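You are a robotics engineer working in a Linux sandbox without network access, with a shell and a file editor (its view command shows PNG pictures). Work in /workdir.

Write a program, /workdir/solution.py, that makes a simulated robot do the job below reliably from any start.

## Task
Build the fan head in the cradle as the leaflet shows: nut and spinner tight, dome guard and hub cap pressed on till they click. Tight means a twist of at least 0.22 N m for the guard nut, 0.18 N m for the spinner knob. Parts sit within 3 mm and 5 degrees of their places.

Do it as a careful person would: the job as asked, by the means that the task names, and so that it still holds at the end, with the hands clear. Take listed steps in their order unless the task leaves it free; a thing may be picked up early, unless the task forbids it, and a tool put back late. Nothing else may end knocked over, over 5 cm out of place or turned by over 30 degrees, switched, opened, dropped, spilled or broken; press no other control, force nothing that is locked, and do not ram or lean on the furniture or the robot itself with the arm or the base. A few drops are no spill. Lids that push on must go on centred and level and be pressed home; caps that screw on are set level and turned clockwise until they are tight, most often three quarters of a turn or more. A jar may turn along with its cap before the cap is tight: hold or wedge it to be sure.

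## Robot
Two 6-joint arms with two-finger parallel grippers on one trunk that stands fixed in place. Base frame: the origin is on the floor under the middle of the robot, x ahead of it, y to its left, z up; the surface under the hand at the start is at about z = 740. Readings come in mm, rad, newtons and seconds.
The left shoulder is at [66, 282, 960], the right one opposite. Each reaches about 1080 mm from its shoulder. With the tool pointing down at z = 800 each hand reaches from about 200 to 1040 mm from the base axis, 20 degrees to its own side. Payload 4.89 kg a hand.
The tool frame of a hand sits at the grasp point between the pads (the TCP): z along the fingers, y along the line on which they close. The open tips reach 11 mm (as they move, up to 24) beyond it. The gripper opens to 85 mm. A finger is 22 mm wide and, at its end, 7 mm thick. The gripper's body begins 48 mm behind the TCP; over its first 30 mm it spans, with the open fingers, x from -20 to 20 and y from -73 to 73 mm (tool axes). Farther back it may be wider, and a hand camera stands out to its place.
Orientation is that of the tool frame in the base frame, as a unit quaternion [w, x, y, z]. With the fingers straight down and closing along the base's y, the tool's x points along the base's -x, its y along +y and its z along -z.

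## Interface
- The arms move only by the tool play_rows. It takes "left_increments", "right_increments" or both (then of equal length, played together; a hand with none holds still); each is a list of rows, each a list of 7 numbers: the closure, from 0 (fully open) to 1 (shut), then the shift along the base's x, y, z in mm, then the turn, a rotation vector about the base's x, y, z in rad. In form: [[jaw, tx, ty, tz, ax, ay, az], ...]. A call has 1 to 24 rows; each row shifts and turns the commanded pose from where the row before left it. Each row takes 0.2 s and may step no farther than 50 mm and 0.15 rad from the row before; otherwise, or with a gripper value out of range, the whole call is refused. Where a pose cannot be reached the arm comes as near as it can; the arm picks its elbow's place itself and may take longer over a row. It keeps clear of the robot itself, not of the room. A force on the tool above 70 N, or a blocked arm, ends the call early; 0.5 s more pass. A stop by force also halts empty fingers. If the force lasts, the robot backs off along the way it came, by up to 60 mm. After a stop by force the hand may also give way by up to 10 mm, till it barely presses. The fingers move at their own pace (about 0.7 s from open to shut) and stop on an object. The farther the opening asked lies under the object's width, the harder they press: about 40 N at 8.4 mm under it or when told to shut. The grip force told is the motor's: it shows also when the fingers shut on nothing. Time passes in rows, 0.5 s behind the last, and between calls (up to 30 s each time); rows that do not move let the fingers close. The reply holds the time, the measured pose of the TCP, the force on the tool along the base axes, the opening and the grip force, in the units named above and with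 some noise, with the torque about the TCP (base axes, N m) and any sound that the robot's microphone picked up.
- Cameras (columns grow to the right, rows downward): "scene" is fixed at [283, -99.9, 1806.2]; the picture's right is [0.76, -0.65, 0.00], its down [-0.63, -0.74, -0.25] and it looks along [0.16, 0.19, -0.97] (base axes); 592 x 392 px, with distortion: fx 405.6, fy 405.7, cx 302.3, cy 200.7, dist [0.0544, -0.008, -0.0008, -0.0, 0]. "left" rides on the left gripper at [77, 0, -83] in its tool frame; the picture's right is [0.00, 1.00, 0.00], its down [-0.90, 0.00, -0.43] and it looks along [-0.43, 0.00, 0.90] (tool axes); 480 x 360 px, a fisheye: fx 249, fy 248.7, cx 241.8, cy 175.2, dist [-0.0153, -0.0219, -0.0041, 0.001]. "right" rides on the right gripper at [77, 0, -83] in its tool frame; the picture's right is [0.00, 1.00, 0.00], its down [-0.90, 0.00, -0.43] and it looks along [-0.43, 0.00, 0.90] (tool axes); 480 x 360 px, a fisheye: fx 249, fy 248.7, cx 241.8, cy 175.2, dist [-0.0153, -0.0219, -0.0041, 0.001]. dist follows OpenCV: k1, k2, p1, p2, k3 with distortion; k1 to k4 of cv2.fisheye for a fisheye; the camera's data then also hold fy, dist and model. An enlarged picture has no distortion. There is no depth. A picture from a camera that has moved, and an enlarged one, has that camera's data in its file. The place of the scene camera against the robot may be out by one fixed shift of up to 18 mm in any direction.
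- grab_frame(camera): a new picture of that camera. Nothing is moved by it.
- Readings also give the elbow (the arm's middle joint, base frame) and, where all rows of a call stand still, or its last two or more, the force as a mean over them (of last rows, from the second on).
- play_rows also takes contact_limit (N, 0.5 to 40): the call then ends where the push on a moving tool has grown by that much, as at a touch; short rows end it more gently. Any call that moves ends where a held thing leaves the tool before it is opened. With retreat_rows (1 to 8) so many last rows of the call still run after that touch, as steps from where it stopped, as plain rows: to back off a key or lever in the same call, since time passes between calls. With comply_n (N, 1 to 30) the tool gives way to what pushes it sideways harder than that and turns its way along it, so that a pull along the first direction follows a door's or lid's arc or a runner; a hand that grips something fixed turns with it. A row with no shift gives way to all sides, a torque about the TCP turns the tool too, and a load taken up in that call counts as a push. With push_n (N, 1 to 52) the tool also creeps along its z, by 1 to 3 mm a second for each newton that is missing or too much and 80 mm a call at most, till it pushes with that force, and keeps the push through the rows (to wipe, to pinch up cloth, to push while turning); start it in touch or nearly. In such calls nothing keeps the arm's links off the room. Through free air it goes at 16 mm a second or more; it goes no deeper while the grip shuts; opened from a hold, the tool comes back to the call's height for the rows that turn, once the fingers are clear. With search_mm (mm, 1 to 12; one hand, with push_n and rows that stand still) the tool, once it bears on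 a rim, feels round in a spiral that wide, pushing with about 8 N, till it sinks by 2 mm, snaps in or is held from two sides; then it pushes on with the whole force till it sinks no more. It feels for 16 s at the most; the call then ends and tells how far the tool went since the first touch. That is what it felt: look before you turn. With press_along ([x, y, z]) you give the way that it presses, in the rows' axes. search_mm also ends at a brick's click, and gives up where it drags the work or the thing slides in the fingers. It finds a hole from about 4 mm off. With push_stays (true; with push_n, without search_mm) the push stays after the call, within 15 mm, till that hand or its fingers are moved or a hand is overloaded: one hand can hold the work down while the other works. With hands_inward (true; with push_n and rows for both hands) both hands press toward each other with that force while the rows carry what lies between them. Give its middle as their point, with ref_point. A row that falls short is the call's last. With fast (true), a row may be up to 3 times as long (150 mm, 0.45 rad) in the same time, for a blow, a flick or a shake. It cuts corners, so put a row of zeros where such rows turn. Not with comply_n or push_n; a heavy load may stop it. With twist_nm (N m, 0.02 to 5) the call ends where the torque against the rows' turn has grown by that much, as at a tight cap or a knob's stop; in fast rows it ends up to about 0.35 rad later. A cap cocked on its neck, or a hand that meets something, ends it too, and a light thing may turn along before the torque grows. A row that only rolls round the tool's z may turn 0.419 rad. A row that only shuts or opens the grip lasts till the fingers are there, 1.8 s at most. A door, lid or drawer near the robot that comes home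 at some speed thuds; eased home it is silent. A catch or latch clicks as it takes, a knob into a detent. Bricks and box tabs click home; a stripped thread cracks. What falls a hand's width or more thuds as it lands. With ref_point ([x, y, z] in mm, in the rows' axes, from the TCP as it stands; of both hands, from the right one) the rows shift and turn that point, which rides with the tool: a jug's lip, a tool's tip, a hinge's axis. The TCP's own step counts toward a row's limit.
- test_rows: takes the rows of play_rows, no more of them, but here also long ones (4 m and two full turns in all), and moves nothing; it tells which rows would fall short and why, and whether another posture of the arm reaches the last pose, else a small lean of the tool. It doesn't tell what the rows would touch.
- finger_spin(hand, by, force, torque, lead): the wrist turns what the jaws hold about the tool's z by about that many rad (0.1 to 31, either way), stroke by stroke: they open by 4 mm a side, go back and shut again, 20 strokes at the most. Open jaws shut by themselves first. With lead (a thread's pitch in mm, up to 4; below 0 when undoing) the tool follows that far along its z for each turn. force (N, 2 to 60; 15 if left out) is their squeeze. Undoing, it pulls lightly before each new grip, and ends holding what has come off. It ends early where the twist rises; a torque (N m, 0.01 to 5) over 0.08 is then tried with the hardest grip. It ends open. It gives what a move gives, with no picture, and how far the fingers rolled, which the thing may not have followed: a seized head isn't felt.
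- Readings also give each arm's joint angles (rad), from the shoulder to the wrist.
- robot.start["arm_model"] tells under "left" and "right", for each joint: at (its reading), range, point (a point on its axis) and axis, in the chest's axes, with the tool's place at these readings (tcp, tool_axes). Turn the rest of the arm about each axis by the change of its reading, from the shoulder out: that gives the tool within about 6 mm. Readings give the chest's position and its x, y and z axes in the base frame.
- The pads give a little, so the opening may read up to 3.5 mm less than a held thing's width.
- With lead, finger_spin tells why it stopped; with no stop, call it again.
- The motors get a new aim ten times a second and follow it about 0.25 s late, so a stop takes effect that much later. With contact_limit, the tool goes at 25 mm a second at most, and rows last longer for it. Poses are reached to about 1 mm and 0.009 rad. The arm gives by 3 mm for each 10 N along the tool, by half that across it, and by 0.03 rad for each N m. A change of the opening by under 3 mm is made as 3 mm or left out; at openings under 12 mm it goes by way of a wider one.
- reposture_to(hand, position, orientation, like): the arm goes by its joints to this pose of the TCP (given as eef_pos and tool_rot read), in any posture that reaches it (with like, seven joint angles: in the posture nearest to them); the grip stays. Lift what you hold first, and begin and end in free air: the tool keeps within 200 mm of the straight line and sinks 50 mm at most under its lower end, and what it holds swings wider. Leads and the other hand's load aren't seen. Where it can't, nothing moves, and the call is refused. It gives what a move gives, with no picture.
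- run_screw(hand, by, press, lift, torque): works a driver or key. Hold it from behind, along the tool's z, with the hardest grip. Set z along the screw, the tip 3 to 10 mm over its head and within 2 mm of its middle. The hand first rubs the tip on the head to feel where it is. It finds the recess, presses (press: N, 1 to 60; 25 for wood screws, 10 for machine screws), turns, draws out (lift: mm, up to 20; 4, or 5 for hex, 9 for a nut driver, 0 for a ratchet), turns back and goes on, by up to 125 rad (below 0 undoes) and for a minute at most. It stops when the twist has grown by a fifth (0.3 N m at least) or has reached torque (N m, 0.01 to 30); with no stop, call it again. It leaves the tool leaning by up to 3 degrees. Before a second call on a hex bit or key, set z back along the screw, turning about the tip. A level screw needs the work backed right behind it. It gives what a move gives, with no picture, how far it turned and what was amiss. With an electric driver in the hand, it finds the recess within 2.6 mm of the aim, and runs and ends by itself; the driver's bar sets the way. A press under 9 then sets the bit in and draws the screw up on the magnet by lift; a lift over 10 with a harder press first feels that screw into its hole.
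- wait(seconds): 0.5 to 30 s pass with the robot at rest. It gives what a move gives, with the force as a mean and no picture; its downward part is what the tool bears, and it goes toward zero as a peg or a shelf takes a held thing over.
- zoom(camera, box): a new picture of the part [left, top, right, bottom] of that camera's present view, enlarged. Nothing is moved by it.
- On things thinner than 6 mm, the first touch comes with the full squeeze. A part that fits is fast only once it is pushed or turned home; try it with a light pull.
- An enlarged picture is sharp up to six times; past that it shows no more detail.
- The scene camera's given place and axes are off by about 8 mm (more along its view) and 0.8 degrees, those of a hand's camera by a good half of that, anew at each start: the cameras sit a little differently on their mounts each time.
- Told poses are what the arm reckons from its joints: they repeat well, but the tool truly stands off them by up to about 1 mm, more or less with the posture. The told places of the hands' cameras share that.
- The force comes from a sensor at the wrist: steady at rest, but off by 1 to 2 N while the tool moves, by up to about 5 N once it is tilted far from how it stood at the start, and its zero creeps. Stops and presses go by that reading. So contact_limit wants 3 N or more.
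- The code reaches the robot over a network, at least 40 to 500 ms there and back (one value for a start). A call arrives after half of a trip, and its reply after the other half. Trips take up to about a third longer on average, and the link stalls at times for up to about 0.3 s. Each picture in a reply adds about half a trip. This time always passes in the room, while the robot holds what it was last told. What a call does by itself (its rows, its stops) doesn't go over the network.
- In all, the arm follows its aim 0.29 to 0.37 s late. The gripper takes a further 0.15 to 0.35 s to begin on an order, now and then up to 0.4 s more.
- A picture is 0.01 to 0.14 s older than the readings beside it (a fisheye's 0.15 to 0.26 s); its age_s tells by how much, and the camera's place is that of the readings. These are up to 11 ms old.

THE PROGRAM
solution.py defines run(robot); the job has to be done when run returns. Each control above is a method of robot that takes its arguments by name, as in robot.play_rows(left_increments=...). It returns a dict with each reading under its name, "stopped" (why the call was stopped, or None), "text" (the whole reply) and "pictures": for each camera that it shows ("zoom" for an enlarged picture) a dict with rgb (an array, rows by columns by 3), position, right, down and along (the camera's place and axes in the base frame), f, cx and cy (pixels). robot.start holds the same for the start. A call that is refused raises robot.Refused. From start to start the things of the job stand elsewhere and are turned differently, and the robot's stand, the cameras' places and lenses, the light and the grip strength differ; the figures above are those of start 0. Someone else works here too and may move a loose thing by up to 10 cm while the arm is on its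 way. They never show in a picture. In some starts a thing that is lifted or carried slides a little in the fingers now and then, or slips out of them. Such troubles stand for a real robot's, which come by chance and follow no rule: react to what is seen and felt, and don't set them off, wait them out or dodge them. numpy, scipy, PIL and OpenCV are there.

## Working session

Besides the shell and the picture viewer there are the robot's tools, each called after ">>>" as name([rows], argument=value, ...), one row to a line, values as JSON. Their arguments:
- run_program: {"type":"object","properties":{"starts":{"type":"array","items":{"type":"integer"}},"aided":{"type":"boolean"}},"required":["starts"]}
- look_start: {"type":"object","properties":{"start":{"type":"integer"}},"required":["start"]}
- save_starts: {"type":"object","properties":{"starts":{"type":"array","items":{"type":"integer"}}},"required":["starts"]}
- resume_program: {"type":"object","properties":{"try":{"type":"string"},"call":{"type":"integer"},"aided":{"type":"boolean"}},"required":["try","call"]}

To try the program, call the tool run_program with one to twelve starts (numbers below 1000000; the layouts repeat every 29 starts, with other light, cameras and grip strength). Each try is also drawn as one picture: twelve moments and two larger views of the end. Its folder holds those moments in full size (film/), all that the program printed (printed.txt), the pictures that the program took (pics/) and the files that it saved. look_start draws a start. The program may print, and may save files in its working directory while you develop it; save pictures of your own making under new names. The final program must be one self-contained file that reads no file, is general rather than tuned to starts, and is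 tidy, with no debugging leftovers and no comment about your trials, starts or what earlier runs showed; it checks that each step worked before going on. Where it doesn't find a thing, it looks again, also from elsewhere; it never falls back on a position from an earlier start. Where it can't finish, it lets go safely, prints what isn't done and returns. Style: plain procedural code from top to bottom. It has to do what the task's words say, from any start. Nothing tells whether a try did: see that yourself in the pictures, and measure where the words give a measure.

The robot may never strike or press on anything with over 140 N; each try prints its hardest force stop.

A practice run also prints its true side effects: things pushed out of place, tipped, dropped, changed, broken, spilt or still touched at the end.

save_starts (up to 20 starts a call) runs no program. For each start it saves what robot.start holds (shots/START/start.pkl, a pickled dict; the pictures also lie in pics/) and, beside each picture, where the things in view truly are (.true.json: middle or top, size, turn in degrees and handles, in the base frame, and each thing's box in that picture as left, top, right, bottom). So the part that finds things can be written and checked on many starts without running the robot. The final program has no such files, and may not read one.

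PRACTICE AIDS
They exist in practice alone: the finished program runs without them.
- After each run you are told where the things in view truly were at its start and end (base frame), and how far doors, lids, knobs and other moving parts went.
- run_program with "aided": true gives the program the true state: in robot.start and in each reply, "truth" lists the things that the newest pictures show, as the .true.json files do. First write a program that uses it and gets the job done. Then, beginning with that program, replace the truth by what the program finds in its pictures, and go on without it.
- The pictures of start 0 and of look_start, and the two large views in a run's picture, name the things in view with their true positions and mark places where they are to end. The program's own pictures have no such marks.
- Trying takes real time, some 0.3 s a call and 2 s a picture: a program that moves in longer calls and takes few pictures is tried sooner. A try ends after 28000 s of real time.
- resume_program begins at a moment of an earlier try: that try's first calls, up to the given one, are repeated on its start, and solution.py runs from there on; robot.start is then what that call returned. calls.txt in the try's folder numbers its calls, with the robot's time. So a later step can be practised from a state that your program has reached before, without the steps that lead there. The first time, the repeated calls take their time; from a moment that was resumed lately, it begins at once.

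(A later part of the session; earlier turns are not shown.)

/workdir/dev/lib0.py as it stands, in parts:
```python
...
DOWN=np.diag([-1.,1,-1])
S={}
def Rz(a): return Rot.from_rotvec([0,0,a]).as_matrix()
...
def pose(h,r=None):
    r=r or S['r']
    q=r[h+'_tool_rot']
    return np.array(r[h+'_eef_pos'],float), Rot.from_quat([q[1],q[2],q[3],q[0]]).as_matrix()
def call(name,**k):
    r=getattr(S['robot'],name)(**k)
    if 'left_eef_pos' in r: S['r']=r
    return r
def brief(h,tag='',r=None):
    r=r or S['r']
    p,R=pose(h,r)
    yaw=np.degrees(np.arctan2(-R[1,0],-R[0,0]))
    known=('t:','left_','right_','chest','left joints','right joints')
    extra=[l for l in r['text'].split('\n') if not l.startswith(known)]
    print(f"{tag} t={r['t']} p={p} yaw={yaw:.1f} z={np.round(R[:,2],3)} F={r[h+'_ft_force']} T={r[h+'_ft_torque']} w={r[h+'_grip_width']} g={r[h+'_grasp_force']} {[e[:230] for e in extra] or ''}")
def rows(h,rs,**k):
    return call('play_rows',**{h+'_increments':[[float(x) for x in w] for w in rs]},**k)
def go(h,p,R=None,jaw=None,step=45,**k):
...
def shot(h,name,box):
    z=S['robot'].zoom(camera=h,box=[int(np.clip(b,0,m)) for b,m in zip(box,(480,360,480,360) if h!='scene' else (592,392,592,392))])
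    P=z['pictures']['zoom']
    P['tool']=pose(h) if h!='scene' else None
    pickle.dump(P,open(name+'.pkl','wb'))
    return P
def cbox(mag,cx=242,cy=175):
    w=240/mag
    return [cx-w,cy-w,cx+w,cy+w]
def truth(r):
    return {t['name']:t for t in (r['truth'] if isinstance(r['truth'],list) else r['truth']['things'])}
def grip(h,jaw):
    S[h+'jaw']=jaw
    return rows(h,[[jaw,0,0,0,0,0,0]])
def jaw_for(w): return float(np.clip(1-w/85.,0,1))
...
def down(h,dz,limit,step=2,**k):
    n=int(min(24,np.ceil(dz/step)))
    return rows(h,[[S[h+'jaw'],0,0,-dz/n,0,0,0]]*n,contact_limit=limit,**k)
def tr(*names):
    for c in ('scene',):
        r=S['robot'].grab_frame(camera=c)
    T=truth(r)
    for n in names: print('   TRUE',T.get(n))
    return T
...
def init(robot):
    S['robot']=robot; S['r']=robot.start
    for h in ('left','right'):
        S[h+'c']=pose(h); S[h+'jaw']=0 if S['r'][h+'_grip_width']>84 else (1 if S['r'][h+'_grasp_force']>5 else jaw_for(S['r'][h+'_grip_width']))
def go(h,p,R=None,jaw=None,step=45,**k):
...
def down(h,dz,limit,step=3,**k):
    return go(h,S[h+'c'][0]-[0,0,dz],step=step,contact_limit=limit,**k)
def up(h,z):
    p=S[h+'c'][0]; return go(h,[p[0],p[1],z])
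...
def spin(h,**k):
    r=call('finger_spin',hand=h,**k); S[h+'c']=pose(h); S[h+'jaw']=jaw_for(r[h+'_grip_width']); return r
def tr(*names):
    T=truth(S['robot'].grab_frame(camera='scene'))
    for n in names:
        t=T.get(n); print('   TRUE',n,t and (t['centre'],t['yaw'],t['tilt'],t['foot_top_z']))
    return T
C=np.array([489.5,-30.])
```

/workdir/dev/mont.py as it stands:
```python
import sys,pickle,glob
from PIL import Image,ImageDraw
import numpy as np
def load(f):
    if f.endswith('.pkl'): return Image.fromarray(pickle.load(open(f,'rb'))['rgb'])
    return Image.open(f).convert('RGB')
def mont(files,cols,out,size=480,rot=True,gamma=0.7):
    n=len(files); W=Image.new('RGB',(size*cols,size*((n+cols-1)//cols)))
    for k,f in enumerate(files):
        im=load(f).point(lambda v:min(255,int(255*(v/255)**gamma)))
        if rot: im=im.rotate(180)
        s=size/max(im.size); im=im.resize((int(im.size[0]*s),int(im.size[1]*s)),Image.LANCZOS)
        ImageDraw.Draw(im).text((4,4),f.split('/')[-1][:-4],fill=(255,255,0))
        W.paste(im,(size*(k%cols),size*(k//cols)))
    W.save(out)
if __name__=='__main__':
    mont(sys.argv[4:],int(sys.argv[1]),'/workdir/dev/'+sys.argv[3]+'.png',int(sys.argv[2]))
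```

View /workdir/dev/m1.png

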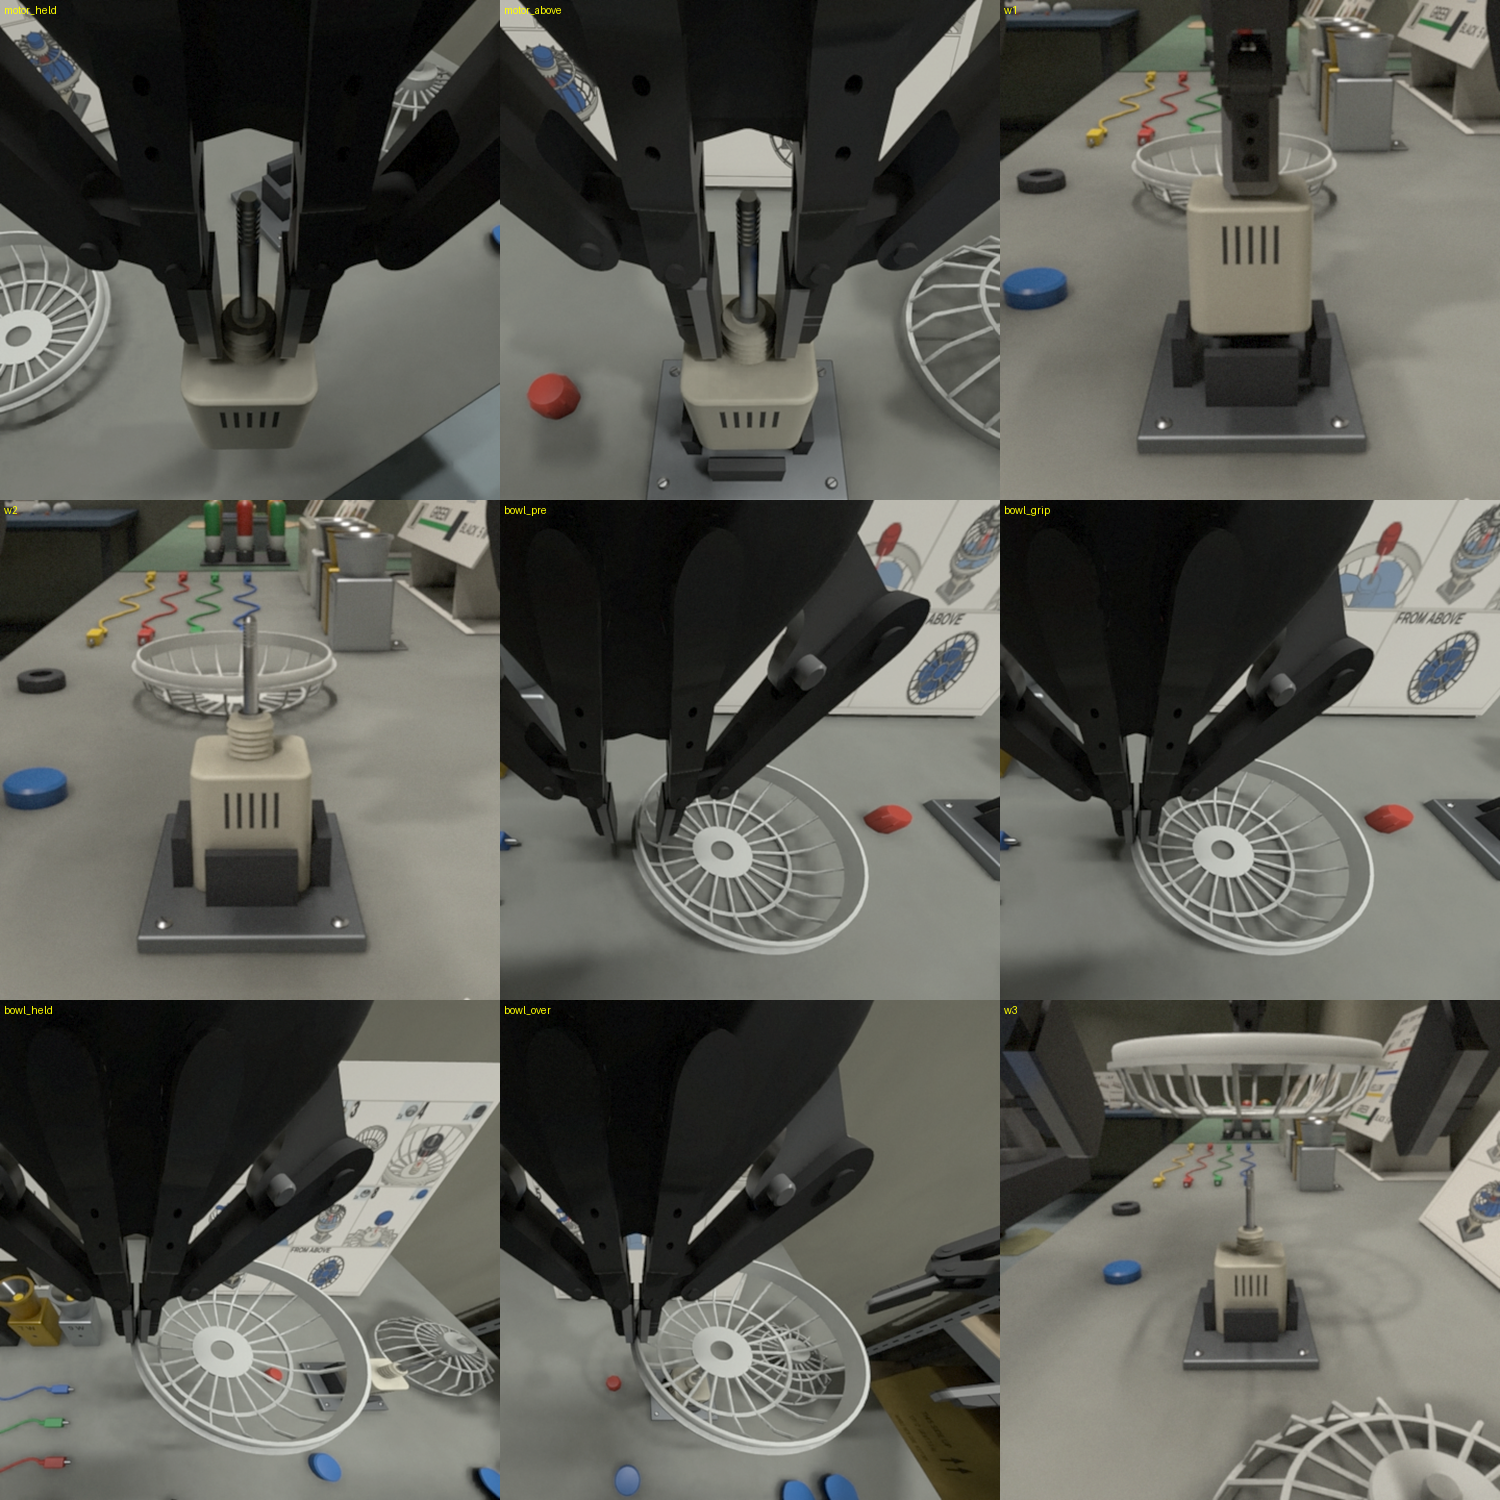

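```bash
cd /workdir; cat > dev/e6.py <<'E'
def run(robot):
    robot.start.update(robot.wait(seconds=0.5))
    init(robot)
    h='left'; S['leftjaw']=1
    go(h,[C[0]+0.3,C[1]+79.6,885],DOWN); brief(h,'over'); tr('bowl guard')
    shot('right','w0',cbox(2.5))
    down(h,36,6); brief(h,'down'); tr('bowl guard')
    shot('right','w1',cbox(2.5))
    grip(h,jaw_for(25)); brief(h,'open'); 
    up(h,950); tr('bowl guard')
    n=np.array([307.4,287.7])
    go(h,[*n,900],DOWN,jaw_for(60))
    go(h,[*n,740+22.4+2],DOWN); brief(h,'at nut')
    grip(h,1); brief(h,'grip')
    up(h,930); brief(h,'lift'); tr('guard nut')
    shot(h,'nut_held',[172,160,312,300])
    go(h,[*C,930]); 
    go(h,[*C,740+8+76+24.4]); brief(h,'over'); tr('guard nut')
    shot(h,'nut_over',[172,160,312,300]); shot('right','w2',cbox(2.5))
    down(h,24,6,step=2); brief(h,'down'); tr('guard nut')
    shot(h,'nut_down',[172,160,312,300]); shot('right','w3',cbox(2.5))
    spin(h,by=6.28,force=15,torque=0.3,lead=3); brief(h,'spin'); tr('guard nut')
    shot(h,'nut_spin',[172,160,312,300])
E
cat dev/lib0.py dev/e6.py > solution.py
```

```text
(no output)
```

>>> resume_program(try="009_start0", call=36, aided=true)

```text
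start 0: the program ran to its end; ended at 58 s after 28 calls; force stops 2, the hardest at 70 N; side effects: fan motor is still touched; picture: runs/010_start0/film.png
truly, at the start (base frame, mm): fan motor middle [297.0, 148.0, 797.0], turned 149.0 degrees; bowl guard middle [477.0, 260.0, 759.0], turned -166.0 degrees; fan impeller middle [311.0, -207.0, 754.0], turned -37.0 degrees; guard nut middle [308.0, 288.0, 746.0], turned -143.0 degrees; spinner knob middle [509.0, 89.0, 748.0], turned 122.0 degrees; dome guard middle [551.0, -219.0, 769.0], turned -57.0 degrees; hub cap middle [365.0, 62.0, 746.0], turned 141.0 degrees; leaflet middle [808.0, 19.0, 873.0], turned -91.0 degrees; blue plug middle [485.0, 471.0, 747.0], turned -90.0 degrees; green plug middle [430.0, 471.0, 747.0], turned -90.0 degrees; red plug middle [375.0, 459.0, 747.0], turned -90.0 degrees
truly, at the end (base frame, mm): fan motor middle [490.0, -30.0, 805.0], turned -179.0 degrees; bowl guard middle [489.0, -30.0, 822.0], turned -166.0 degrees; fan impeller middle [311.0, -207.0, 754.0], turned -37.0 degrees; guard nut middle [302.0, 270.0, 746.0], turned -136.0 degrees; spinner knob middle [509.0, 89.0, 748.0], turned 122.0 degrees; dome guard middle [551.0, -219.0, 769.0], turned -57.0 degrees; hub cap middle [365.0, 62.0, 746.0], turned 141.0 degrees; leaflet middle [808.0, 19.0, 873.0], turned -91.0 degrees
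nded pose now lies on the row's line, as far along as the tool got"]
   TRUE bowl guard ([490.0, -30.0, 824.0], -166.0, 4, [798.0, 850.0])
open t=41.9 p=[489.7  49.5 854.2] yaw=0.3 z=[-0.002 -0.002 -1.   ] F=[0.3, 0.3, -0.7] T=[-0.04, 0.05, 0.02] w=24.8 g=0.1 
   TRUE bowl guard ([490.0, -30.0, 822.0], -166.0, 0, [803.0, 842.0])
at nut t=47.2 p=[308.4 285.8 768.9] yaw=-0.2 z=[ 0.002 -0.014 -1.   ] F=[-1.2, -5.6, 16.0] T=[-0.53, 0.17, -0.02] w=62.1 g=7.1 
grip t=48.5 p=[308.  286.2 769.3] yaw=-0.3 z=[-0.006 -0.002 -1.   ] F=[0.1, -1.5, 1.7] T=[0.07, 0.03, 0.0] w=28.4 g=3.1 ['stops so far: 1, the hardest at 70 N', 'stopped in row 1 (left hand): the force on the tool passed its limit at 70 N (the readings are from after the stop); the commanded pose is now the measured one']
RESYNC stopped in row 1 (left hand): the held thing left the tool; the commanded pose is now the measured one
lift t=49.6 p=[307.7 287.1 800.8] yaw=-0.2 z=[-0.    -0.006 -1.   ] F=[0.4, 0.1, -0.4] T=[-0.02, 0.06, 0.0] w=0.0 g=31.6 ['stops so far: 1, the hardest at 70 N', 'stopped in row 1 (left hand): the held thing left the tool; the commanded pose is now the measured one']
   TRUE guard nut ([302.0, 270.0, 746.0], -136.0, 0, [740.0, 753.0])
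RESYNC stopped in row 2 (left hand): the force on the tool passed its limit at 70 N (the readings are from after the stop); the commanded pose is now the measured one
over t=53.6 p=[490.4 -29.8 885.3] yaw=-0.2 z=[-0.004 -0.002 -1.   ] F=[-1.5, 0.0, 4.0] T=[0.03, 0.05, 0.01] w=0.0 g=30.4 ['stops so far: 2, the hardest at 70 N', 'stopped in row 2 (left hand): the force on the tool passed its limit at 70 N (the readings are from after the stop); the commanded pose is now the measured one']
   TRUE guard nut ([302.0, 270.0, 746.0], -136.0, 0, [740.0, 753.0])
down t=55.3 p=[490.3 -29.9 885.3] yaw=-0.2 z=[-0.002 -0.002 -1.   ] F=[0.0, 0.1, 1.3] T=[-0.03, 0.03, 0.02] w=0.0 g=29.5 ['stops so far: 2, the hardest at 70 N', "stopped in row 3 (left hand): the force on the tool changed by as much as was asked; the commanded pose now lies on the row's line, as far along as the tool got"]
   TRUE guard nut ([302.0, 270.0, 746.0], -136.0, 0, [740.0, 753.0])
spin t=58.1 p=[490.4 -29.9 885.3] yaw=-0.2 z=[-0.002 -0.002 -1.   ] F=[0.3, 0.0, 0.1] T=[0.0, 0.04, 0.01] w=0.0 g=31.9 ['stops so far: 2, the hardest at 70 N', 'fingers rolled: 0.0', 'strokes: 0', 'stopped: the jaws are shut, and hold nothing']
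   TRUE guard nut ([302.0, 270.0, 746.0], -136.0, 0, [740.0, 753.0])
```

```bash
cd /workdir/runs/010_start0; cat calls.txt | head -50 | tr '\n' ';'; ls pics film; head -4 printed.txt; python3 -c "
from PIL import Image
import glob
fs=sorted(glob.glob('pics/*scene.png'))
W=Image.new('RGB',(300*len(fs),300))
for k,f in enumerate(fs): W.paste(Image.open(f).crop((170,120,320,270)).resize((300,300)),(300*k,0))
W.save('../../dev/m1.png'); print(fs)"
```

```text
1 1.6 s play_rows;2 4.9 s play_rows;3 6.1 s play_rows;4 7.0 s play_rows;5 7.1 s zoom;6 9.7 s play_rows;7 10.9 s play_rows;8 12.4 s play_rows;9 13.6 s play_rows;10 13.7 s zoom;11 13.8 s grab_frame;12 15.9 s play_rows;13 16.8 s play_rows;14 16.9 s grab_frame;15 17.1 s zoom;16 17.2 s zoom;17 20.4 s play_rows;18 20.5 s grab_frame;19 22.1 s play_rows;20 23.4 s play_rows;21 23.5 s grab_frame;22 23.7 s zoom;23 26.3 s play_rows;24 27.6 s play_rows;25 27.7 s zoom;26 29.1 s play_rows;27 29.2 s grab_frame;28 29.4 s zoom;29 31.0 s play_rows;30 31.1 s grab_frame;31 31.3 s zoom;32 33.5 s play_rows;33 33.6 s grab_frame;34 33.8 s zoom;35 33.9 s zoom;36 34.1 s grab_frame;37 35.2 s wait;38 36.5 s play_rows;39 36.6 s grab_frame;40 36.7 s zoom;41 40.0 s play_rows;42 40.1 s grab_frame;43 40.2 s zoom;44 41.9 s play_rows;45 43.2 s play_rows;46 43.3 s grab_frame;47 45.7 s play_rows;48 47.2 s play_rows;49 48.5 s play_rows;50 49.6 s play_rows;film:
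00_0s.png
01_6s.png
02_20s.png
03_26s.png
04_34s.png
05_37s.png
06_43s.png
07_49s.png
08_50s.png
09_54s.png
10_58s.png
11_58s.png

pics:
042_left.json
042_left.png
045_scene.json
045_scene.png
046_zoom.json
046_zoom.png
048_scene.json
048_scene.png
049_zoom.json
049_zoom.png
052_scene.json
052_scene.png
058_scene.json
058_scene.png
059_zoom.json
059_zoom.png
062_scene.json
062_scene.png
063_zoom.json
063_zoom.png
064_zoom.json
064_zoom.png
066_scene.json
066_scene.png
067_zoom.json
067_zoom.png
068_zoom.json
068_zoom.png
070_scene.json
070_scene.png
071_zoom.json
071_zoom.png
over t=36.5 p=[490.5  49.1 884.7] yaw=0.2 z=[ 0.    -0.002 -1.   ] F=[0.5, 0.1, -0.5] T=[0.01, 0.08, 0.02] w=3.6 g=35.7 
   TRUE bowl guard ([491.0, -30.0, 851.0], -166.0, 1, [830.0, 872.0])
down t=40.0 p=[490.2  50.1 854. ] yaw=0.3 z=[-0.002 -0.002 -1.   ] F=[-0.6, 0.7, 0.2] T=[-0.08, -0.06, -0.01] w=4.1 g=35.6 ["stopped in row 12 (left hand): the force on the tool changed by as much as was asked; the commanded pose now lies on the row's line, as far along as the tool got"]
   TRUE bowl guard ([490.0, -30.0, 824.0], -166.0, 4, [798.0, 850.0])
['pics/045_scene.png', 'pics/048_scene.png', 'pics/052_scene.png', 'pics/058_scene.png', 'pics/062_scene.png', 'pics/066_scene.png', 'pics/070_scene.png']
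```

View /workdir/dev/m1.png

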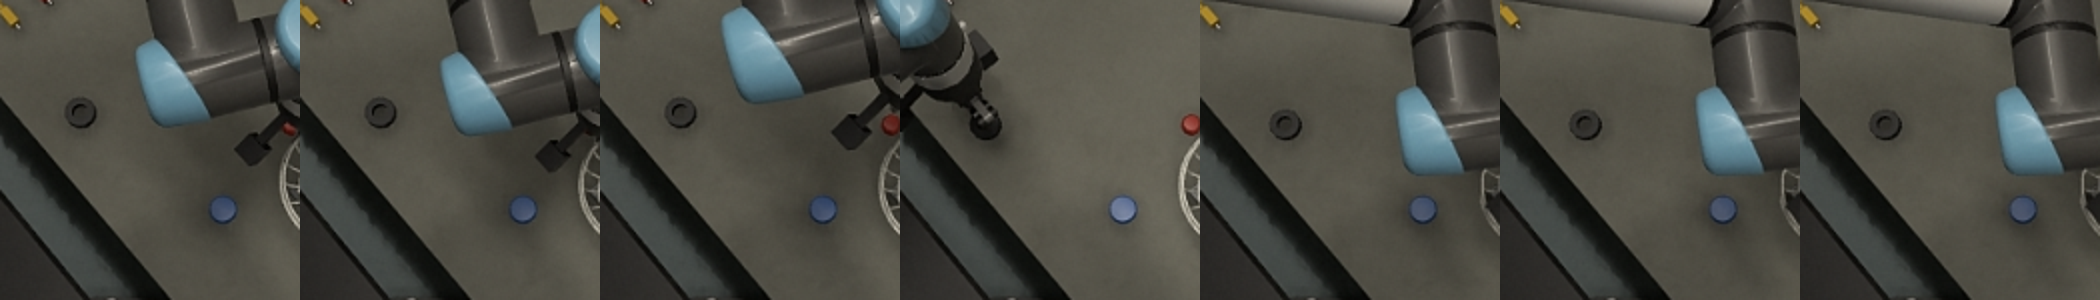

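```bash
cd /workdir; cat >> dev/lib0.py <<'E'
def tip(w): return 24-(56.9-np.sqrt(57.15**2-(w/2-5.5)**2))
def where(h,n):
    return truth(S['robot'].grab_frame(camera=h))[n]
def pick(h,n,w,ztip,yaw=0,extra=20,off=(-0.5,-0.3)):
    R=Rz(yaw)@DOWN
    c=np.array(T0[n])
    go(h,[*c,960],R,jaw_for(w+extra))
    for z in (860,815,ztip+tip(w)+22):
        z=max(z,ztip+tip(w)+22)
        go(h,[*c,z]); c=np.array(where(h,n)['centre'][:2])+off
    go(h,[*c,z])
    r=down(h,22,6); brief(h,'at '+n)
    assert not r['stopped']
    grip(h,1); brief(h,'grip')
    up(h,950); brief(h,'lift'); t=where(h,n); print(t)
    shot(h,n.replace(' ','_')+'_held',[162,150,322,310])
    return np.array(t['centre'][:2])+off-pose(h)[0][:2]
T0={'guard nut':(308,288),'fan impeller':(311,-207),'spinner knob':(509,89),'dome guard':(551,-219),'hub cap':(365,62)}
E
cat > dev/e6.py <<'E'
def run(robot):
    robot.start.update(robot.wait(seconds=0.5))
    init(robot)
    h='left'
    pick(h,'guard nut',40,742)
    go(h,[*C,930]); 
    r=go(h,[*C,740+8+76+24.4],step=5,contact_limit=6); brief(h,'over'); tr('guard nut')
    shot(h,'nut_over',[172,160,312,300]); shot('right','w2',cbox(2.5))
    down(h,24,6,step=2); brief(h,'down'); tr('guard nut')
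    shot(h,'nut_down',[172,160,312,300]); shot('right','w3',cbox(2.5))
    spin(h,by=6.28,force=15,torque=0.3,lead=3); brief(h,'spin'); print(S['r']['text']); tr('guard nut')
    shot(h,'nut_spin',[172,160,312,300])
E
cat dev/lib0.py dev/e6.py > solution.py
```

```text
(no output)
```

>>> resume_program(try="010_start0", call=46, aided=true)

```text
start 0: the program crashed; ended at 54 s after 10 calls; force stops 0; side effects: fan nut is still touched; picture: runs/011_start0/film.png
truly, at the start (base frame, mm): fan motor middle [297.0, 148.0, 797.0], turned 149.0 degrees; bowl guard middle [477.0, 260.0, 759.0], turned -166.0 degrees; fan impeller middle [311.0, -207.0, 754.0], turned -37.0 degrees; guard nut middle [308.0, 288.0, 746.0], turned -143.0 degrees; spinner knob middle [509.0, 89.0, 748.0], turned 122.0 degrees; dome guard middle [551.0, -219.0, 769.0], turned -57.0 degrees; hub cap middle [365.0, 62.0, 746.0], turned 141.0 degrees; leaflet middle [808.0, 19.0, 873.0], turned -91.0 degrees; blue plug middle [485.0, 471.0, 747.0], turned -90.0 degrees; green plug middle [430.0, 471.0, 747.0], turned -90.0 degrees; red plug middle [375.0, 459.0, 747.0], turned -90.0 degrees
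truly, at the end (base frame, mm): fan motor middle [490.0, -30.0, 805.0], turned -179.0 degrees; bowl guard middle [490.0, -30.0, 822.0], turned -166.0 degrees; fan impeller middle [311.0, -207.0, 754.0], turned -37.0 degrees; guard nut middle [281.0, 211.0, 746.0], turned -142.0 degrees; spinner knob middle [509.0, 89.0, 748.0], turned 122.0 degrees; dome guard middle [551.0, -219.0, 769.0], turned -57.0 degrees; hub cap middle [365.0, 62.0, 746.0], turned 141.0 degrees; yellow plug middle [320.0, 459.0, 747.0], turned -90.0 degrees; red plug middle [375.0, 459.0, 747.0], turned -90.0 degrees; green plug middle [430.0, 471.0, 747.0], turned -90.0 degrees; blue plug middle [485.0, 471.0, 747.0], turned -90.0 degrees; leaflet middle [808.0, 19.0, 873.0], turned -91.0 degrees
at guard nut t=53.8 p=[287.8 233.9 771.4] yaw=-0.3 z=[ 0.     0.006 -1.   ] F=[0.2, -0.2, 0.4] T=[0.01, 0.01, 0.02] w=60.0 g=0.5 ["stopped in row 8 (left hand): the force on the tool changed by as much as was asked; the commanded pose now lies on the row's line, as far along as the tool got"]
Traceback (most recent call last):
  File "solution.py", line 141, in run
    pick(h,'guard nut',40,742)
    ~~~~^^^^^^^^^^^^^^^^^^^^^^
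  File "solution.py", line 131, in pick
    assert not r['stopped']
           ^^^^^^^^^^^^^^^^
AssertionError
```

```bash
cd /workdir/runs/011_start0; head -12 printed.txt | cut -c1-330; tail -1 calls.txt; python3 ../../dev/mont.py 3 450 m1 guard_nut_held.pkl nut_over.pkl w2.pkl nut_down.pkl w3.pkl nut_spin.pkl
```

```text
at guard nut t=53.8 p=[287.8 233.9 771.4] yaw=-0.3 z=[ 0.     0.006 -1.   ] F=[0.2, -0.2, 0.4] T=[0.01, 0.01, 0.02] w=60.0 g=0.5 ["stopped in row 8 (left hand): the force on the tool changed by as much as was asked; the commanded pose now lies on the row's line, as far along as the tool got"]
Traceback (most recent call last):
  File "solution.py", line 141, in run
    pick(h,'guard nut',40,742)
    ~~~~^^^^^^^^^^^^^^^^^^^^^^
  File "solution.py", line 131, in pick
    assert not r['stopped']
           ^^^^^^^^^^^^^^^^
56 53.8 s play_rowsTraceback (most recent call last):
  File "/workdir/runs/011_start0/../../dev/mont.py", line 17, in <module>
    mont(sys.argv[4:],int(sys.argv[1]),'/workdir/dev/'+sys.argv[3]+'.png',int(sys.argv[2]))
    ~~~~^^^^^^^^^^^^^^^^^^^^^^^^^^^^^^^^^^^^^^^^^^^^^^^^^^^^^^^^^^^^^^^^^^^^^^^^^^^^^^^^^^^
  File "/workdir/runs/011_start0/../../dev/mont.py", line 10, in mont
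    im=load(f).point(lambda v:min(255,int(255*(v/255)**gamma)))
       ~~~~^^^
  File "/workdir/runs/011_start0/../../dev/mont.py", line 5, in load
    if f.endswith('.pkl'): return Image.fromarray(pickle.load(open(f,'rb'))['rgb'])
                                                              ~~~~^^^^^^^^
FileNotFoundError: [Errno 2] No such file or directory: 'guard_nut_held.pkl'
```

View /workdir/dev/m1.png

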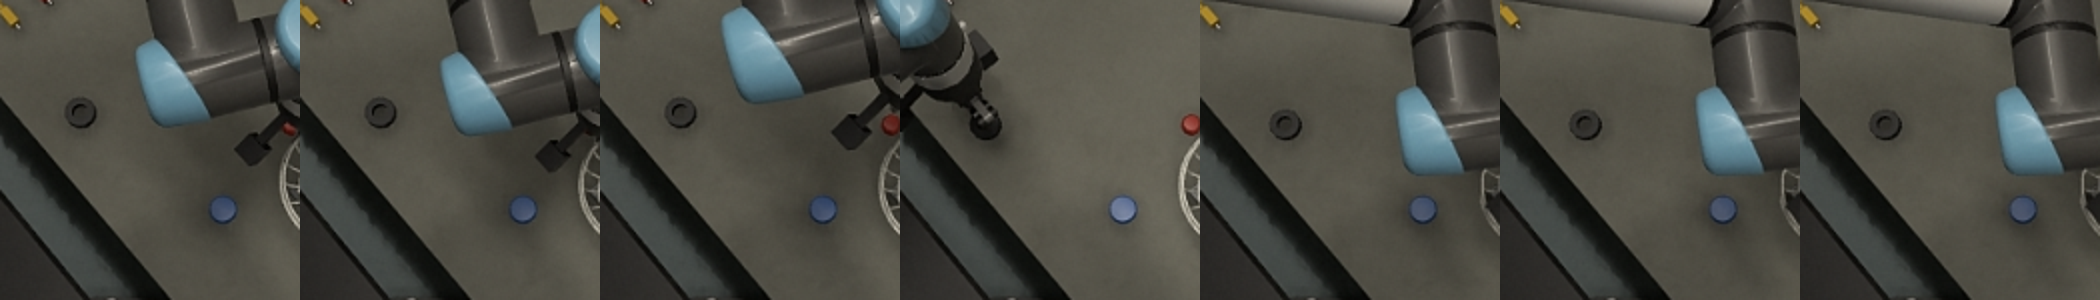

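```bash
cd /workdir; cat >> dev/lib0.py <<'E'
def pick(h,n,w,ztip,yaw=0,extra=20,off=(-0.5,-0.3)):
    R=Rz(yaw)@DOWN
    c=np.array(T0[n])
    go(h,[*c,960],R,jaw_for(w+extra))
    z=ztip+tip(w)+24
    for k in range(10):
        go(h,[*c,z if k else 860]); c1=np.array(where(h,n)['centre'][:2])+off
        still=np.linalg.norm(c1-c)<1.5; c=c1
        if still and k:
            r=down(h,24,6); brief(h,'at '+n)
            if not r['stopped']: break
            up(h,z)
    grip(h,1); brief(h,'grip')
    up(h,950); brief(h,'lift'); t=where(h,n); print(t)
    shot(h,n.replace(' ','_')+'_held',[162,150,322,310])
    return np.array(t['centre'][:2])+off-pose(h)[0][:2]
E
cat dev/lib0.py dev/e6.py > solution.py
```

```text
(no output)
```

>>> resume_program(try="010_start0", call=46, aided=true)

```text
start 0: the program ran to its end; ended at 89 s after 27 calls; force stops 0; side effects: none; picture: runs/012_start0/film.png
truly, at the start (base frame, mm): fan motor middle [297.0, 148.0, 797.0], turned 149.0 degrees; bowl guard middle [477.0, 260.0, 759.0], turned -166.0 degrees; fan impeller middle [311.0, -207.0, 754.0], turned -37.0 degrees; guard nut middle [308.0, 288.0, 746.0], turned -143.0 degrees; spinner knob middle [509.0, 89.0, 748.0], turned 122.0 degrees; dome guard middle [551.0, -219.0, 769.0], turned -57.0 degrees; hub cap middle [365.0, 62.0, 746.0], turned 141.0 degrees; leaflet middle [808.0, 19.0, 873.0], turned -91.0 degrees; blue plug middle [485.0, 471.0, 747.0], turned -90.0 degrees; green plug middle [430.0, 471.0, 747.0], turned -90.0 degrees; red plug middle [375.0, 459.0, 747.0], turned -90.0 degrees
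truly, at the end (base frame, mm): fan motor middle [490.0, -30.0, 805.0], turned 179.0 degrees; bowl guard middle [490.0, -29.0, 822.0], turned -168.0 degrees; fan impeller middle [311.0, -207.0, 754.0], turned -37.0 degrees; guard nut middle [490.0, -30.0, 819.0], turned -141.0 degrees; dome guard middle [551.0, -219.0, 769.0], turned -57.0 degrees; hub cap middle [365.0, 62.0, 746.0], turned 141.0 degrees; leaflet middle [808.0, 19.0, 873.0], turned -91.0 degrees
at guard nut t=54.2 p=[280.6 210.5 764.4] yaw=-0.3 z=[ 0.002  0.004 -1.   ] F=[0.6, 0.1, -0.1] T=[-0.02, 0.09, 0.02] w=60.0 g=0.1 
grip t=56.4 p=[280.4 210.5 764.6] yaw=-0.3 z=[ 0.002  0.006 -1.   ] F=[0.7, 0.7, 0.1] T=[-0.1, 0.11, 0.01] w=39.6 g=39.8 
lift t=58.2 p=[280.2 210.7 949.8] yaw=-0.3 z=[ 0.     0.006 -1.   ] F=[0.6, -0.2, -0.5] T=[0.03, 0.09, -0.01] w=39.6 g=39.6 
{'name': 'guard nut', 'centre': [281.0, 210.0, 932.0], 'size': [40.0, 40.0, 13.0], 'yaw': -142.0, 'tilt': 0, 'foot_top_z': [925.0, 939.0]}
over t=65.0 p=[489.5 -29.6 848.7] yaw=-0.3 z=[ 0.002  0.006 -1.   ] F=[0.2, 0.3, 0.4] T=[-0.04, 0.04, 0.01] w=39.6 g=39.7 
   TRUE guard nut ([490.0, -30.0, 831.0], -142.0, 0, [824.0, 837.0])
down t=67.7 p=[489.2 -29.5 837.9] yaw=-0.3 z=[ 0.002  0.006 -1.   ] F=[0.2, 0.4, 0.7] T=[-0.04, 0.0, 0.02] w=39.6 g=39.2 ["stopped in row 8 (left hand): the force on the tool changed by as much as was asked; the commanded pose now lies on the row's line, as far along as the tool got"]
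   TRUE guard nut ([490.0, -30.0, 820.0], -142.0, 0, [814.0, 827.0])
spin t=88.5 p=[489.1 -28.8 836.9] yaw=180.0 z=[ 0.004  0.004 -1.   ] F=[0.1, -0.4, -0.1] T=[0.07, 0.0, 0.01] w=58.5 g=0.0 ['fingers rolled: 6.283', 'strokes: 3']
t: 88.5
left_eef_pos: [489.1, -28.8, 836.9]
left_tool_rot: [-0.002, 1.0, 0.0, 0.002]
left_ft_force: [0.1, -0.4, -0.1]
left_mean force: [0.52, -0.62, -0.17]
left_ft_torque: [0.07, 0.0, 0.01]
left_grip_width: 58.5
left_grasp_force: 0.0
left_joint angles: [0.592, 0.508, 0.0, 1.765, 2.274, 1.574, -2.55]
left_elbow: [228.0, 299.1, 1331.1]
right_eef_pos: [489.6, -197.1, 910.9]
right_tool_rot: [0.26, -0.657, 0.657, 0.263]
right_ft_force: [-0.4, 1.0, -0.6]
right_mean force: [-0.61, 0.91, -0.88]
right_ft_torque: [-0.08, -0.15, -0.04]
right_grip_width: 85.2
right_grasp_force: 0.1
right_joint angles: [-0.183, 0.091, 0.0, 2.272, 2.19, 0.829, -1.819]
right_elbow: [99.0, -419.9, 1383.0]
chest position: [-0.1, -0.1, 960.0]
chest axes: [[1.0, 0.0, 0.0], [0.0, 1.0, 0.0], [0.0, 0.0, 1.0]]
fingers rolled: 6.283
strokes: 3
   TRUE guard nut ([490.0, -30.0, 819.0], -141.0, 0, [812.0, 825.0])
```

```bash
cd /workdir/runs/012_start0; head -10 printed.txt | cut -c1-330; tail -1 calls.txt; python3 ../../dev/mont.py 3 450 m1 guard_nut_held.pkl nut_over.pkl w2.pkl nut_down.pkl w3.pkl nut_spin.pkl
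```

```text
at guard nut t=54.2 p=[280.6 210.5 764.4] yaw=-0.3 z=[ 0.002  0.004 -1.   ] F=[0.6, 0.1, -0.1] T=[-0.02, 0.09, 0.02] w=60.0 g=0.1 
grip t=56.4 p=[280.4 210.5 764.6] yaw=-0.3 z=[ 0.002  0.006 -1.   ] F=[0.7, 0.7, 0.1] T=[-0.1, 0.11, 0.01] w=39.6 g=39.8 
lift t=58.2 p=[280.2 210.7 949.8] yaw=-0.3 z=[ 0.     0.006 -1.   ] F=[0.6, -0.2, -0.5] T=[0.03, 0.09, -0.01] w=39.6 g=39.6 
{'name': 'guard nut', 'centre': [281.0, 210.0, 932.0], 'size': [40.0, 40.0, 13.0], 'yaw': -142.0, 'tilt': 0, 'foot_top_z': [925.0, 939.0]}
over t=65.0 p=[489.5 -29.6 848.7] yaw=-0.3 z=[ 0.002  0.006 -1.   ] F=[0.2, 0.3, 0.4] T=[-0.04, 0.04, 0.01] w=39.6 g=39.7 
   TRUE guard nut ([490.0, -30.0, 831.0], -142.0, 0, [824.0, 837.0])
down t=67.7 p=[489.2 -29.5 837.9] yaw=-0.3 z=[ 0.002  0.006 -1.   ] F=[0.2, 0.4, 0.7] T=[-0.04, 0.0, 0.02] w=39.6 g=39.2 ["stopped in row 8 (left hand): the force on the tool changed by as much as was asked; the commanded pose now lies on the row's line, as far along as the tool got"]
   TRUE guard nut ([490.0, -30.0, 820.0], -142.0, 0, [814.0, 827.0])
spin t=88.5 p=[489.1 -28.8 836.9] yaw=180.0 z=[ 0.004  0.004 -1.   ] F=[0.1, -0.4, -0.1] T=[0.07, 0.0, 0.01] w=58.5 g=0.0 ['fingers rolled: 6.283', 'strokes: 3']
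t: 88.5
73 88.7 s zoom
```

View /workdir/dev/m1.png

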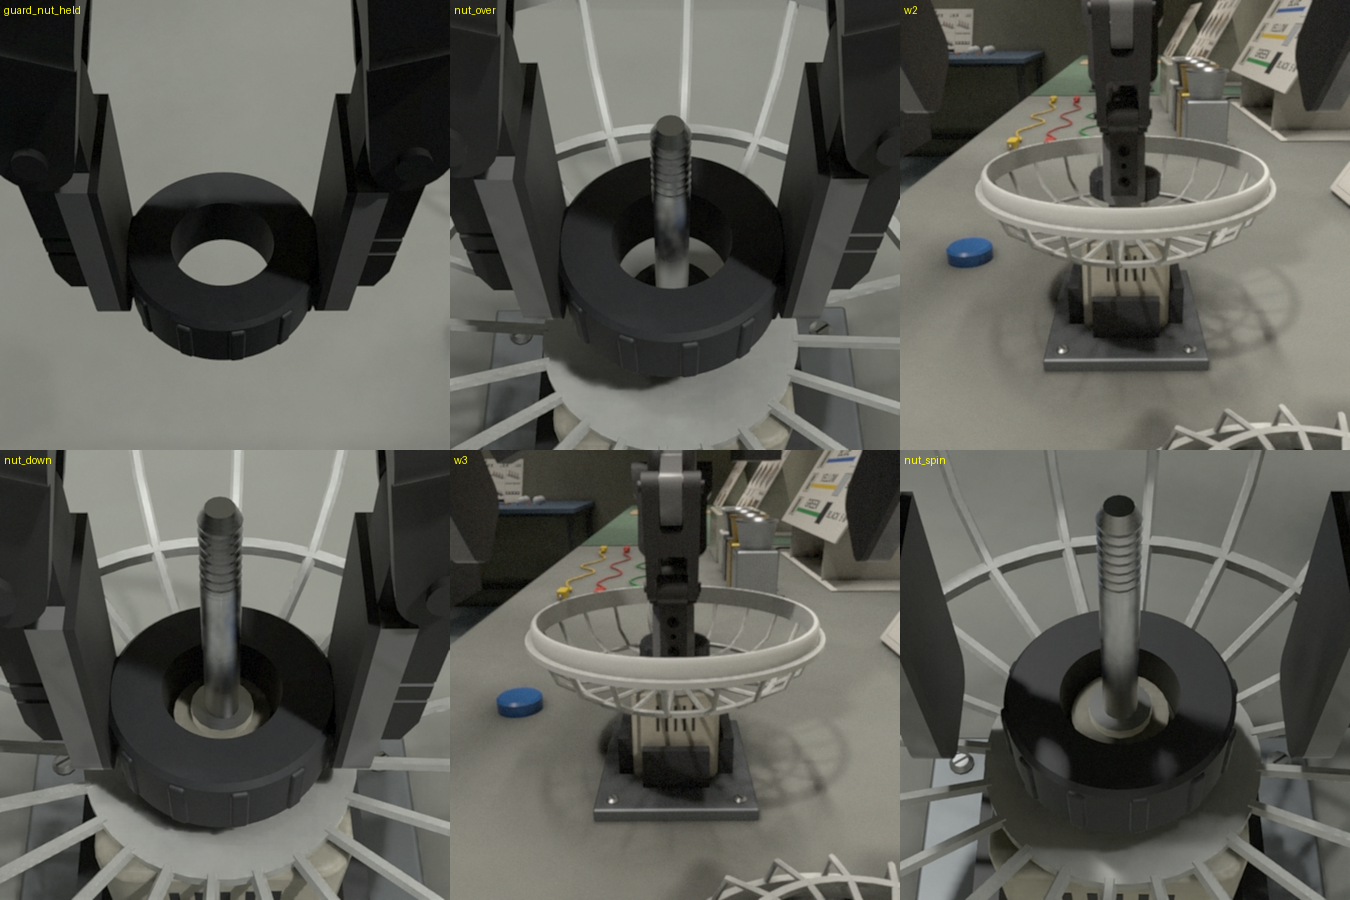

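```bash
cd /workdir; cat > dev/e7.py <<'E'
def run(robot):
    robot.start.update(robot.wait(seconds=0.5))
    init(robot)
    h='left'
    for i in range(5):
        r=spin(h,by=6.28,force=15,torque=0.3,lead=3); brief(h,'spin'); print(r['left_joint angles']); tr('guard nut','fan motor','bowl guard')
        if 'stopped:' in r['text']: break
    shot(h,'nut_spin',[172,160,312,300])
    print(r['text'][-400:])
E
cat dev/lib0.py dev/e7.py > solution.py
```

```text
(no output)
```

>>> resume_program(try="012_start0", call=73, aided=true)

```text
start 0: the program ran to its end; ended at 243 s after 12 calls; force stops 0; side effects: none; picture: runs/013_start0/film.png
truly, at the start (base frame, mm): fan motor middle [297.0, 148.0, 797.0], turned 149.0 degrees; bowl guard middle [477.0, 260.0, 759.0], turned -166.0 degrees; fan impeller middle [311.0, -207.0, 754.0], turned -37.0 degrees; guard nut middle [308.0, 288.0, 746.0], turned -143.0 degrees; spinner knob middle [509.0, 89.0, 748.0], turned 122.0 degrees; dome guard middle [551.0, -219.0, 769.0], turned -57.0 degrees; hub cap middle [365.0, 62.0, 746.0], turned 141.0 degrees; leaflet middle [808.0, 19.0, 873.0], turned -91.0 degrees; blue plug middle [485.0, 471.0, 747.0], turned -90.0 degrees; green plug middle [430.0, 471.0, 747.0], turned -90.0 degrees; red plug middle [375.0, 459.0, 747.0], turned -90.0 degrees
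truly, at the end (base frame, mm): fan motor middle [490.0, -30.0, 805.0], turned 178.0 degrees; bowl guard middle [490.0, -31.0, 822.0], turned -169.0 degrees; fan impeller middle [311.0, -207.0, 754.0], turned -37.0 degrees; guard nut middle [490.0, -30.0, 812.0], turned -136.0 degrees; spinner knob middle [509.0, 89.0, 748.0], turned 122.0 degrees; dome guard middle [551.0, -219.0, 769.0], turned -57.0 degrees; hub cap middle [365.0, 62.0, 746.0], turned 141.0 degrees; leaflet middle [808.0, 19.0, 873.0], turned -91.0 degrees
spin t=120.2 p=[489.1 -29.2 835.6] yaw=-179.9 z=[-0.004  0.008 -1.   ] F=[1.2, 0.3, 0.2] T=[-0.04, 0.16, -0.01] w=58.5 g=0.0 ['fingers rolled: 6.283', 'strokes: 3']
[0.593, 0.513, 0.0, 1.756, 2.262, 1.576, -2.546]
   TRUE guard nut ([490.0, -30.0, 818.0], -140.0, 0, [811.0, 824.0])
   TRUE fan motor ([490.0, -30.0, 805.0], 179.0, 0, [748.0, 862.0])
   TRUE bowl guard ([490.0, -30.0, 822.0], -168.0, 0, [803.0, 842.0])
spin t=150.7 p=[490.6 -29.8 834.5] yaw=-180.0 z=[ 0.     0.008 -1.   ] F=[0.4, 0.1, 0.1] T=[-0.02, 0.05, 0.0] w=58.0 g=0.0 ['fingers rolled: 6.283', 'strokes: 3']
[0.593, 0.517, 0.0, 1.754, 2.265, 1.578, -2.548]
   TRUE guard nut ([490.0, -30.0, 816.0], -139.0, 0, [810.0, 823.0])
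   TRUE fan motor ([490.0, -30.0, 805.0], 178.0, 0, [748.0, 862.0])
   TRUE bowl guard ([490.0, -30.0, 822.0], -168.0, 0, [803.0, 842.0])
spin t=181.4 p=[489.2 -29.  832.8] yaw=-179.9 z=[ 0.002  0.    -1.   ] F=[0.6, -0.8, -0.4] T=[0.11, 0.09, -0.01] w=58.0 g=0.0 ['fingers rolled: 6.283', 'strokes: 3']
[0.59, 0.513, 0.0, 1.766, 2.281, 1.573, -2.548]
   TRUE guard nut ([490.0, -30.0, 815.0], -139.0, 0, [809.0, 822.0])
   TRUE fan motor ([490.0, -30.0, 805.0], 178.0, 0, [748.0, 862.0])
   TRUE bowl guard ([490.0, -30.0, 822.0], -168.0, 0, [803.0, 842.0])
spin t=212.2 p=[489.4 -29.1 832.3] yaw=-179.4 z=[ 0.002 -0.006 -1.   ] F=[0.8, -0.3, 0.0] T=[0.05, 0.11, -0.01] w=58.0 g=0.1 ['fingers rolled: 6.283', 'strokes: 3']
[0.588, 0.513, 0.0, 1.77, 2.288, 1.567, -2.541]
   TRUE guard nut ([490.0, -30.0, 814.0], -137.0, 0, [807.0, 820.0])
   TRUE fan motor ([490.0, -30.0, 805.0], 178.0, 0, [748.0, 862.0])
   TRUE bowl guard ([490.0, -30.0, 822.0], -169.0, 0, [803.0, 842.0])
spin t=242.2 p=[489.3 -28.6 831.9] yaw=-179.1 z=[ 0.002 -0.006 -1.   ] F=[1.4, -0.5, -1.0] T=[0.09, 0.2, 0.0] w=58.0 g=0.1 ['fingers rolled: 6.283', 'strokes: 3']
[0.588, 0.513, 0.0, 1.772, 2.29, 1.566, -2.538]
   TRUE guard nut ([490.0, -30.0, 812.0], -136.0, 0, [806.0, 819.0])
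   TRUE fan motor ([490.0, -30.0, 805.0], 178.0, 0, [748.0, 862.0])
   TRUE bowl guard ([490.0, -31.0, 822.0], -169.0, 0, [803.0, 842.0])
263]
right_ft_force: [-0.7, 0.8, -0.4]
right_mean force: [-0.64, 0.97, -0.79]
right_ft_torque: [-0.06, -0.19, -0.08]
right_grip_width: 85.2
right_grasp_force: 0.1
right_joint angles: [-0.183, 0.091, 0.0, 2.272, 2.19, 0.829, -1.819]
right_elbow: [99.0, -420.1, 1382.9]
chest position: [-0.1, -0.1, 960.0]
chest axes: [[1.0, 0.0, 0.0], [0.0, 1.0, 0.0], [0.0, 0.0, 1.0]]
fingers rolled: 6.283
strokes: 3
```

```bash
cd /workdir; tail -1 runs/013_start0/calls.txt; cat > dev/e7.py <<'E'
def run(robot):
    robot.start.update(robot.wait(seconds=0.5))
    init(robot)
    h='left'
    for i in range(3):
        r=spin(h,by=6.28,force=15,torque=0.3,lead=1.5); brief(h,'spin'); print(r['left_joint angles']); tr('guard nut','fan motor','bowl guard')
        if 'stopped:' in r['text']: break
    shot(h,'nut_spin',[172,160,312,300])
    # measure the twist with plain rows
    p,R=pose(h)
    go(h,p,Rz(-0.5)@R if r['left_joint angles'][6]>0 else Rz(0.5)@R); brief(h,'back'); print(S['r']['left_joint angles'])
    grip(h,1); brief(h,'grip'); call('wait',seconds=1); brief(h,'wait')
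    for i in range(3):
        rows(h,[[1,0,0,0,0,0,-0.01]]*20,twist_nm=0.1); brief(h,'twist'); call('wait',seconds=0.5); brief(h,'wait'); tr('guard nut','fan motor','bowl guard')
    print(S['r']['left_joint angles'])
E
cat dev/lib0.py dev/e7.py > solution.py
```

```text
85 242.4 s zoom
```

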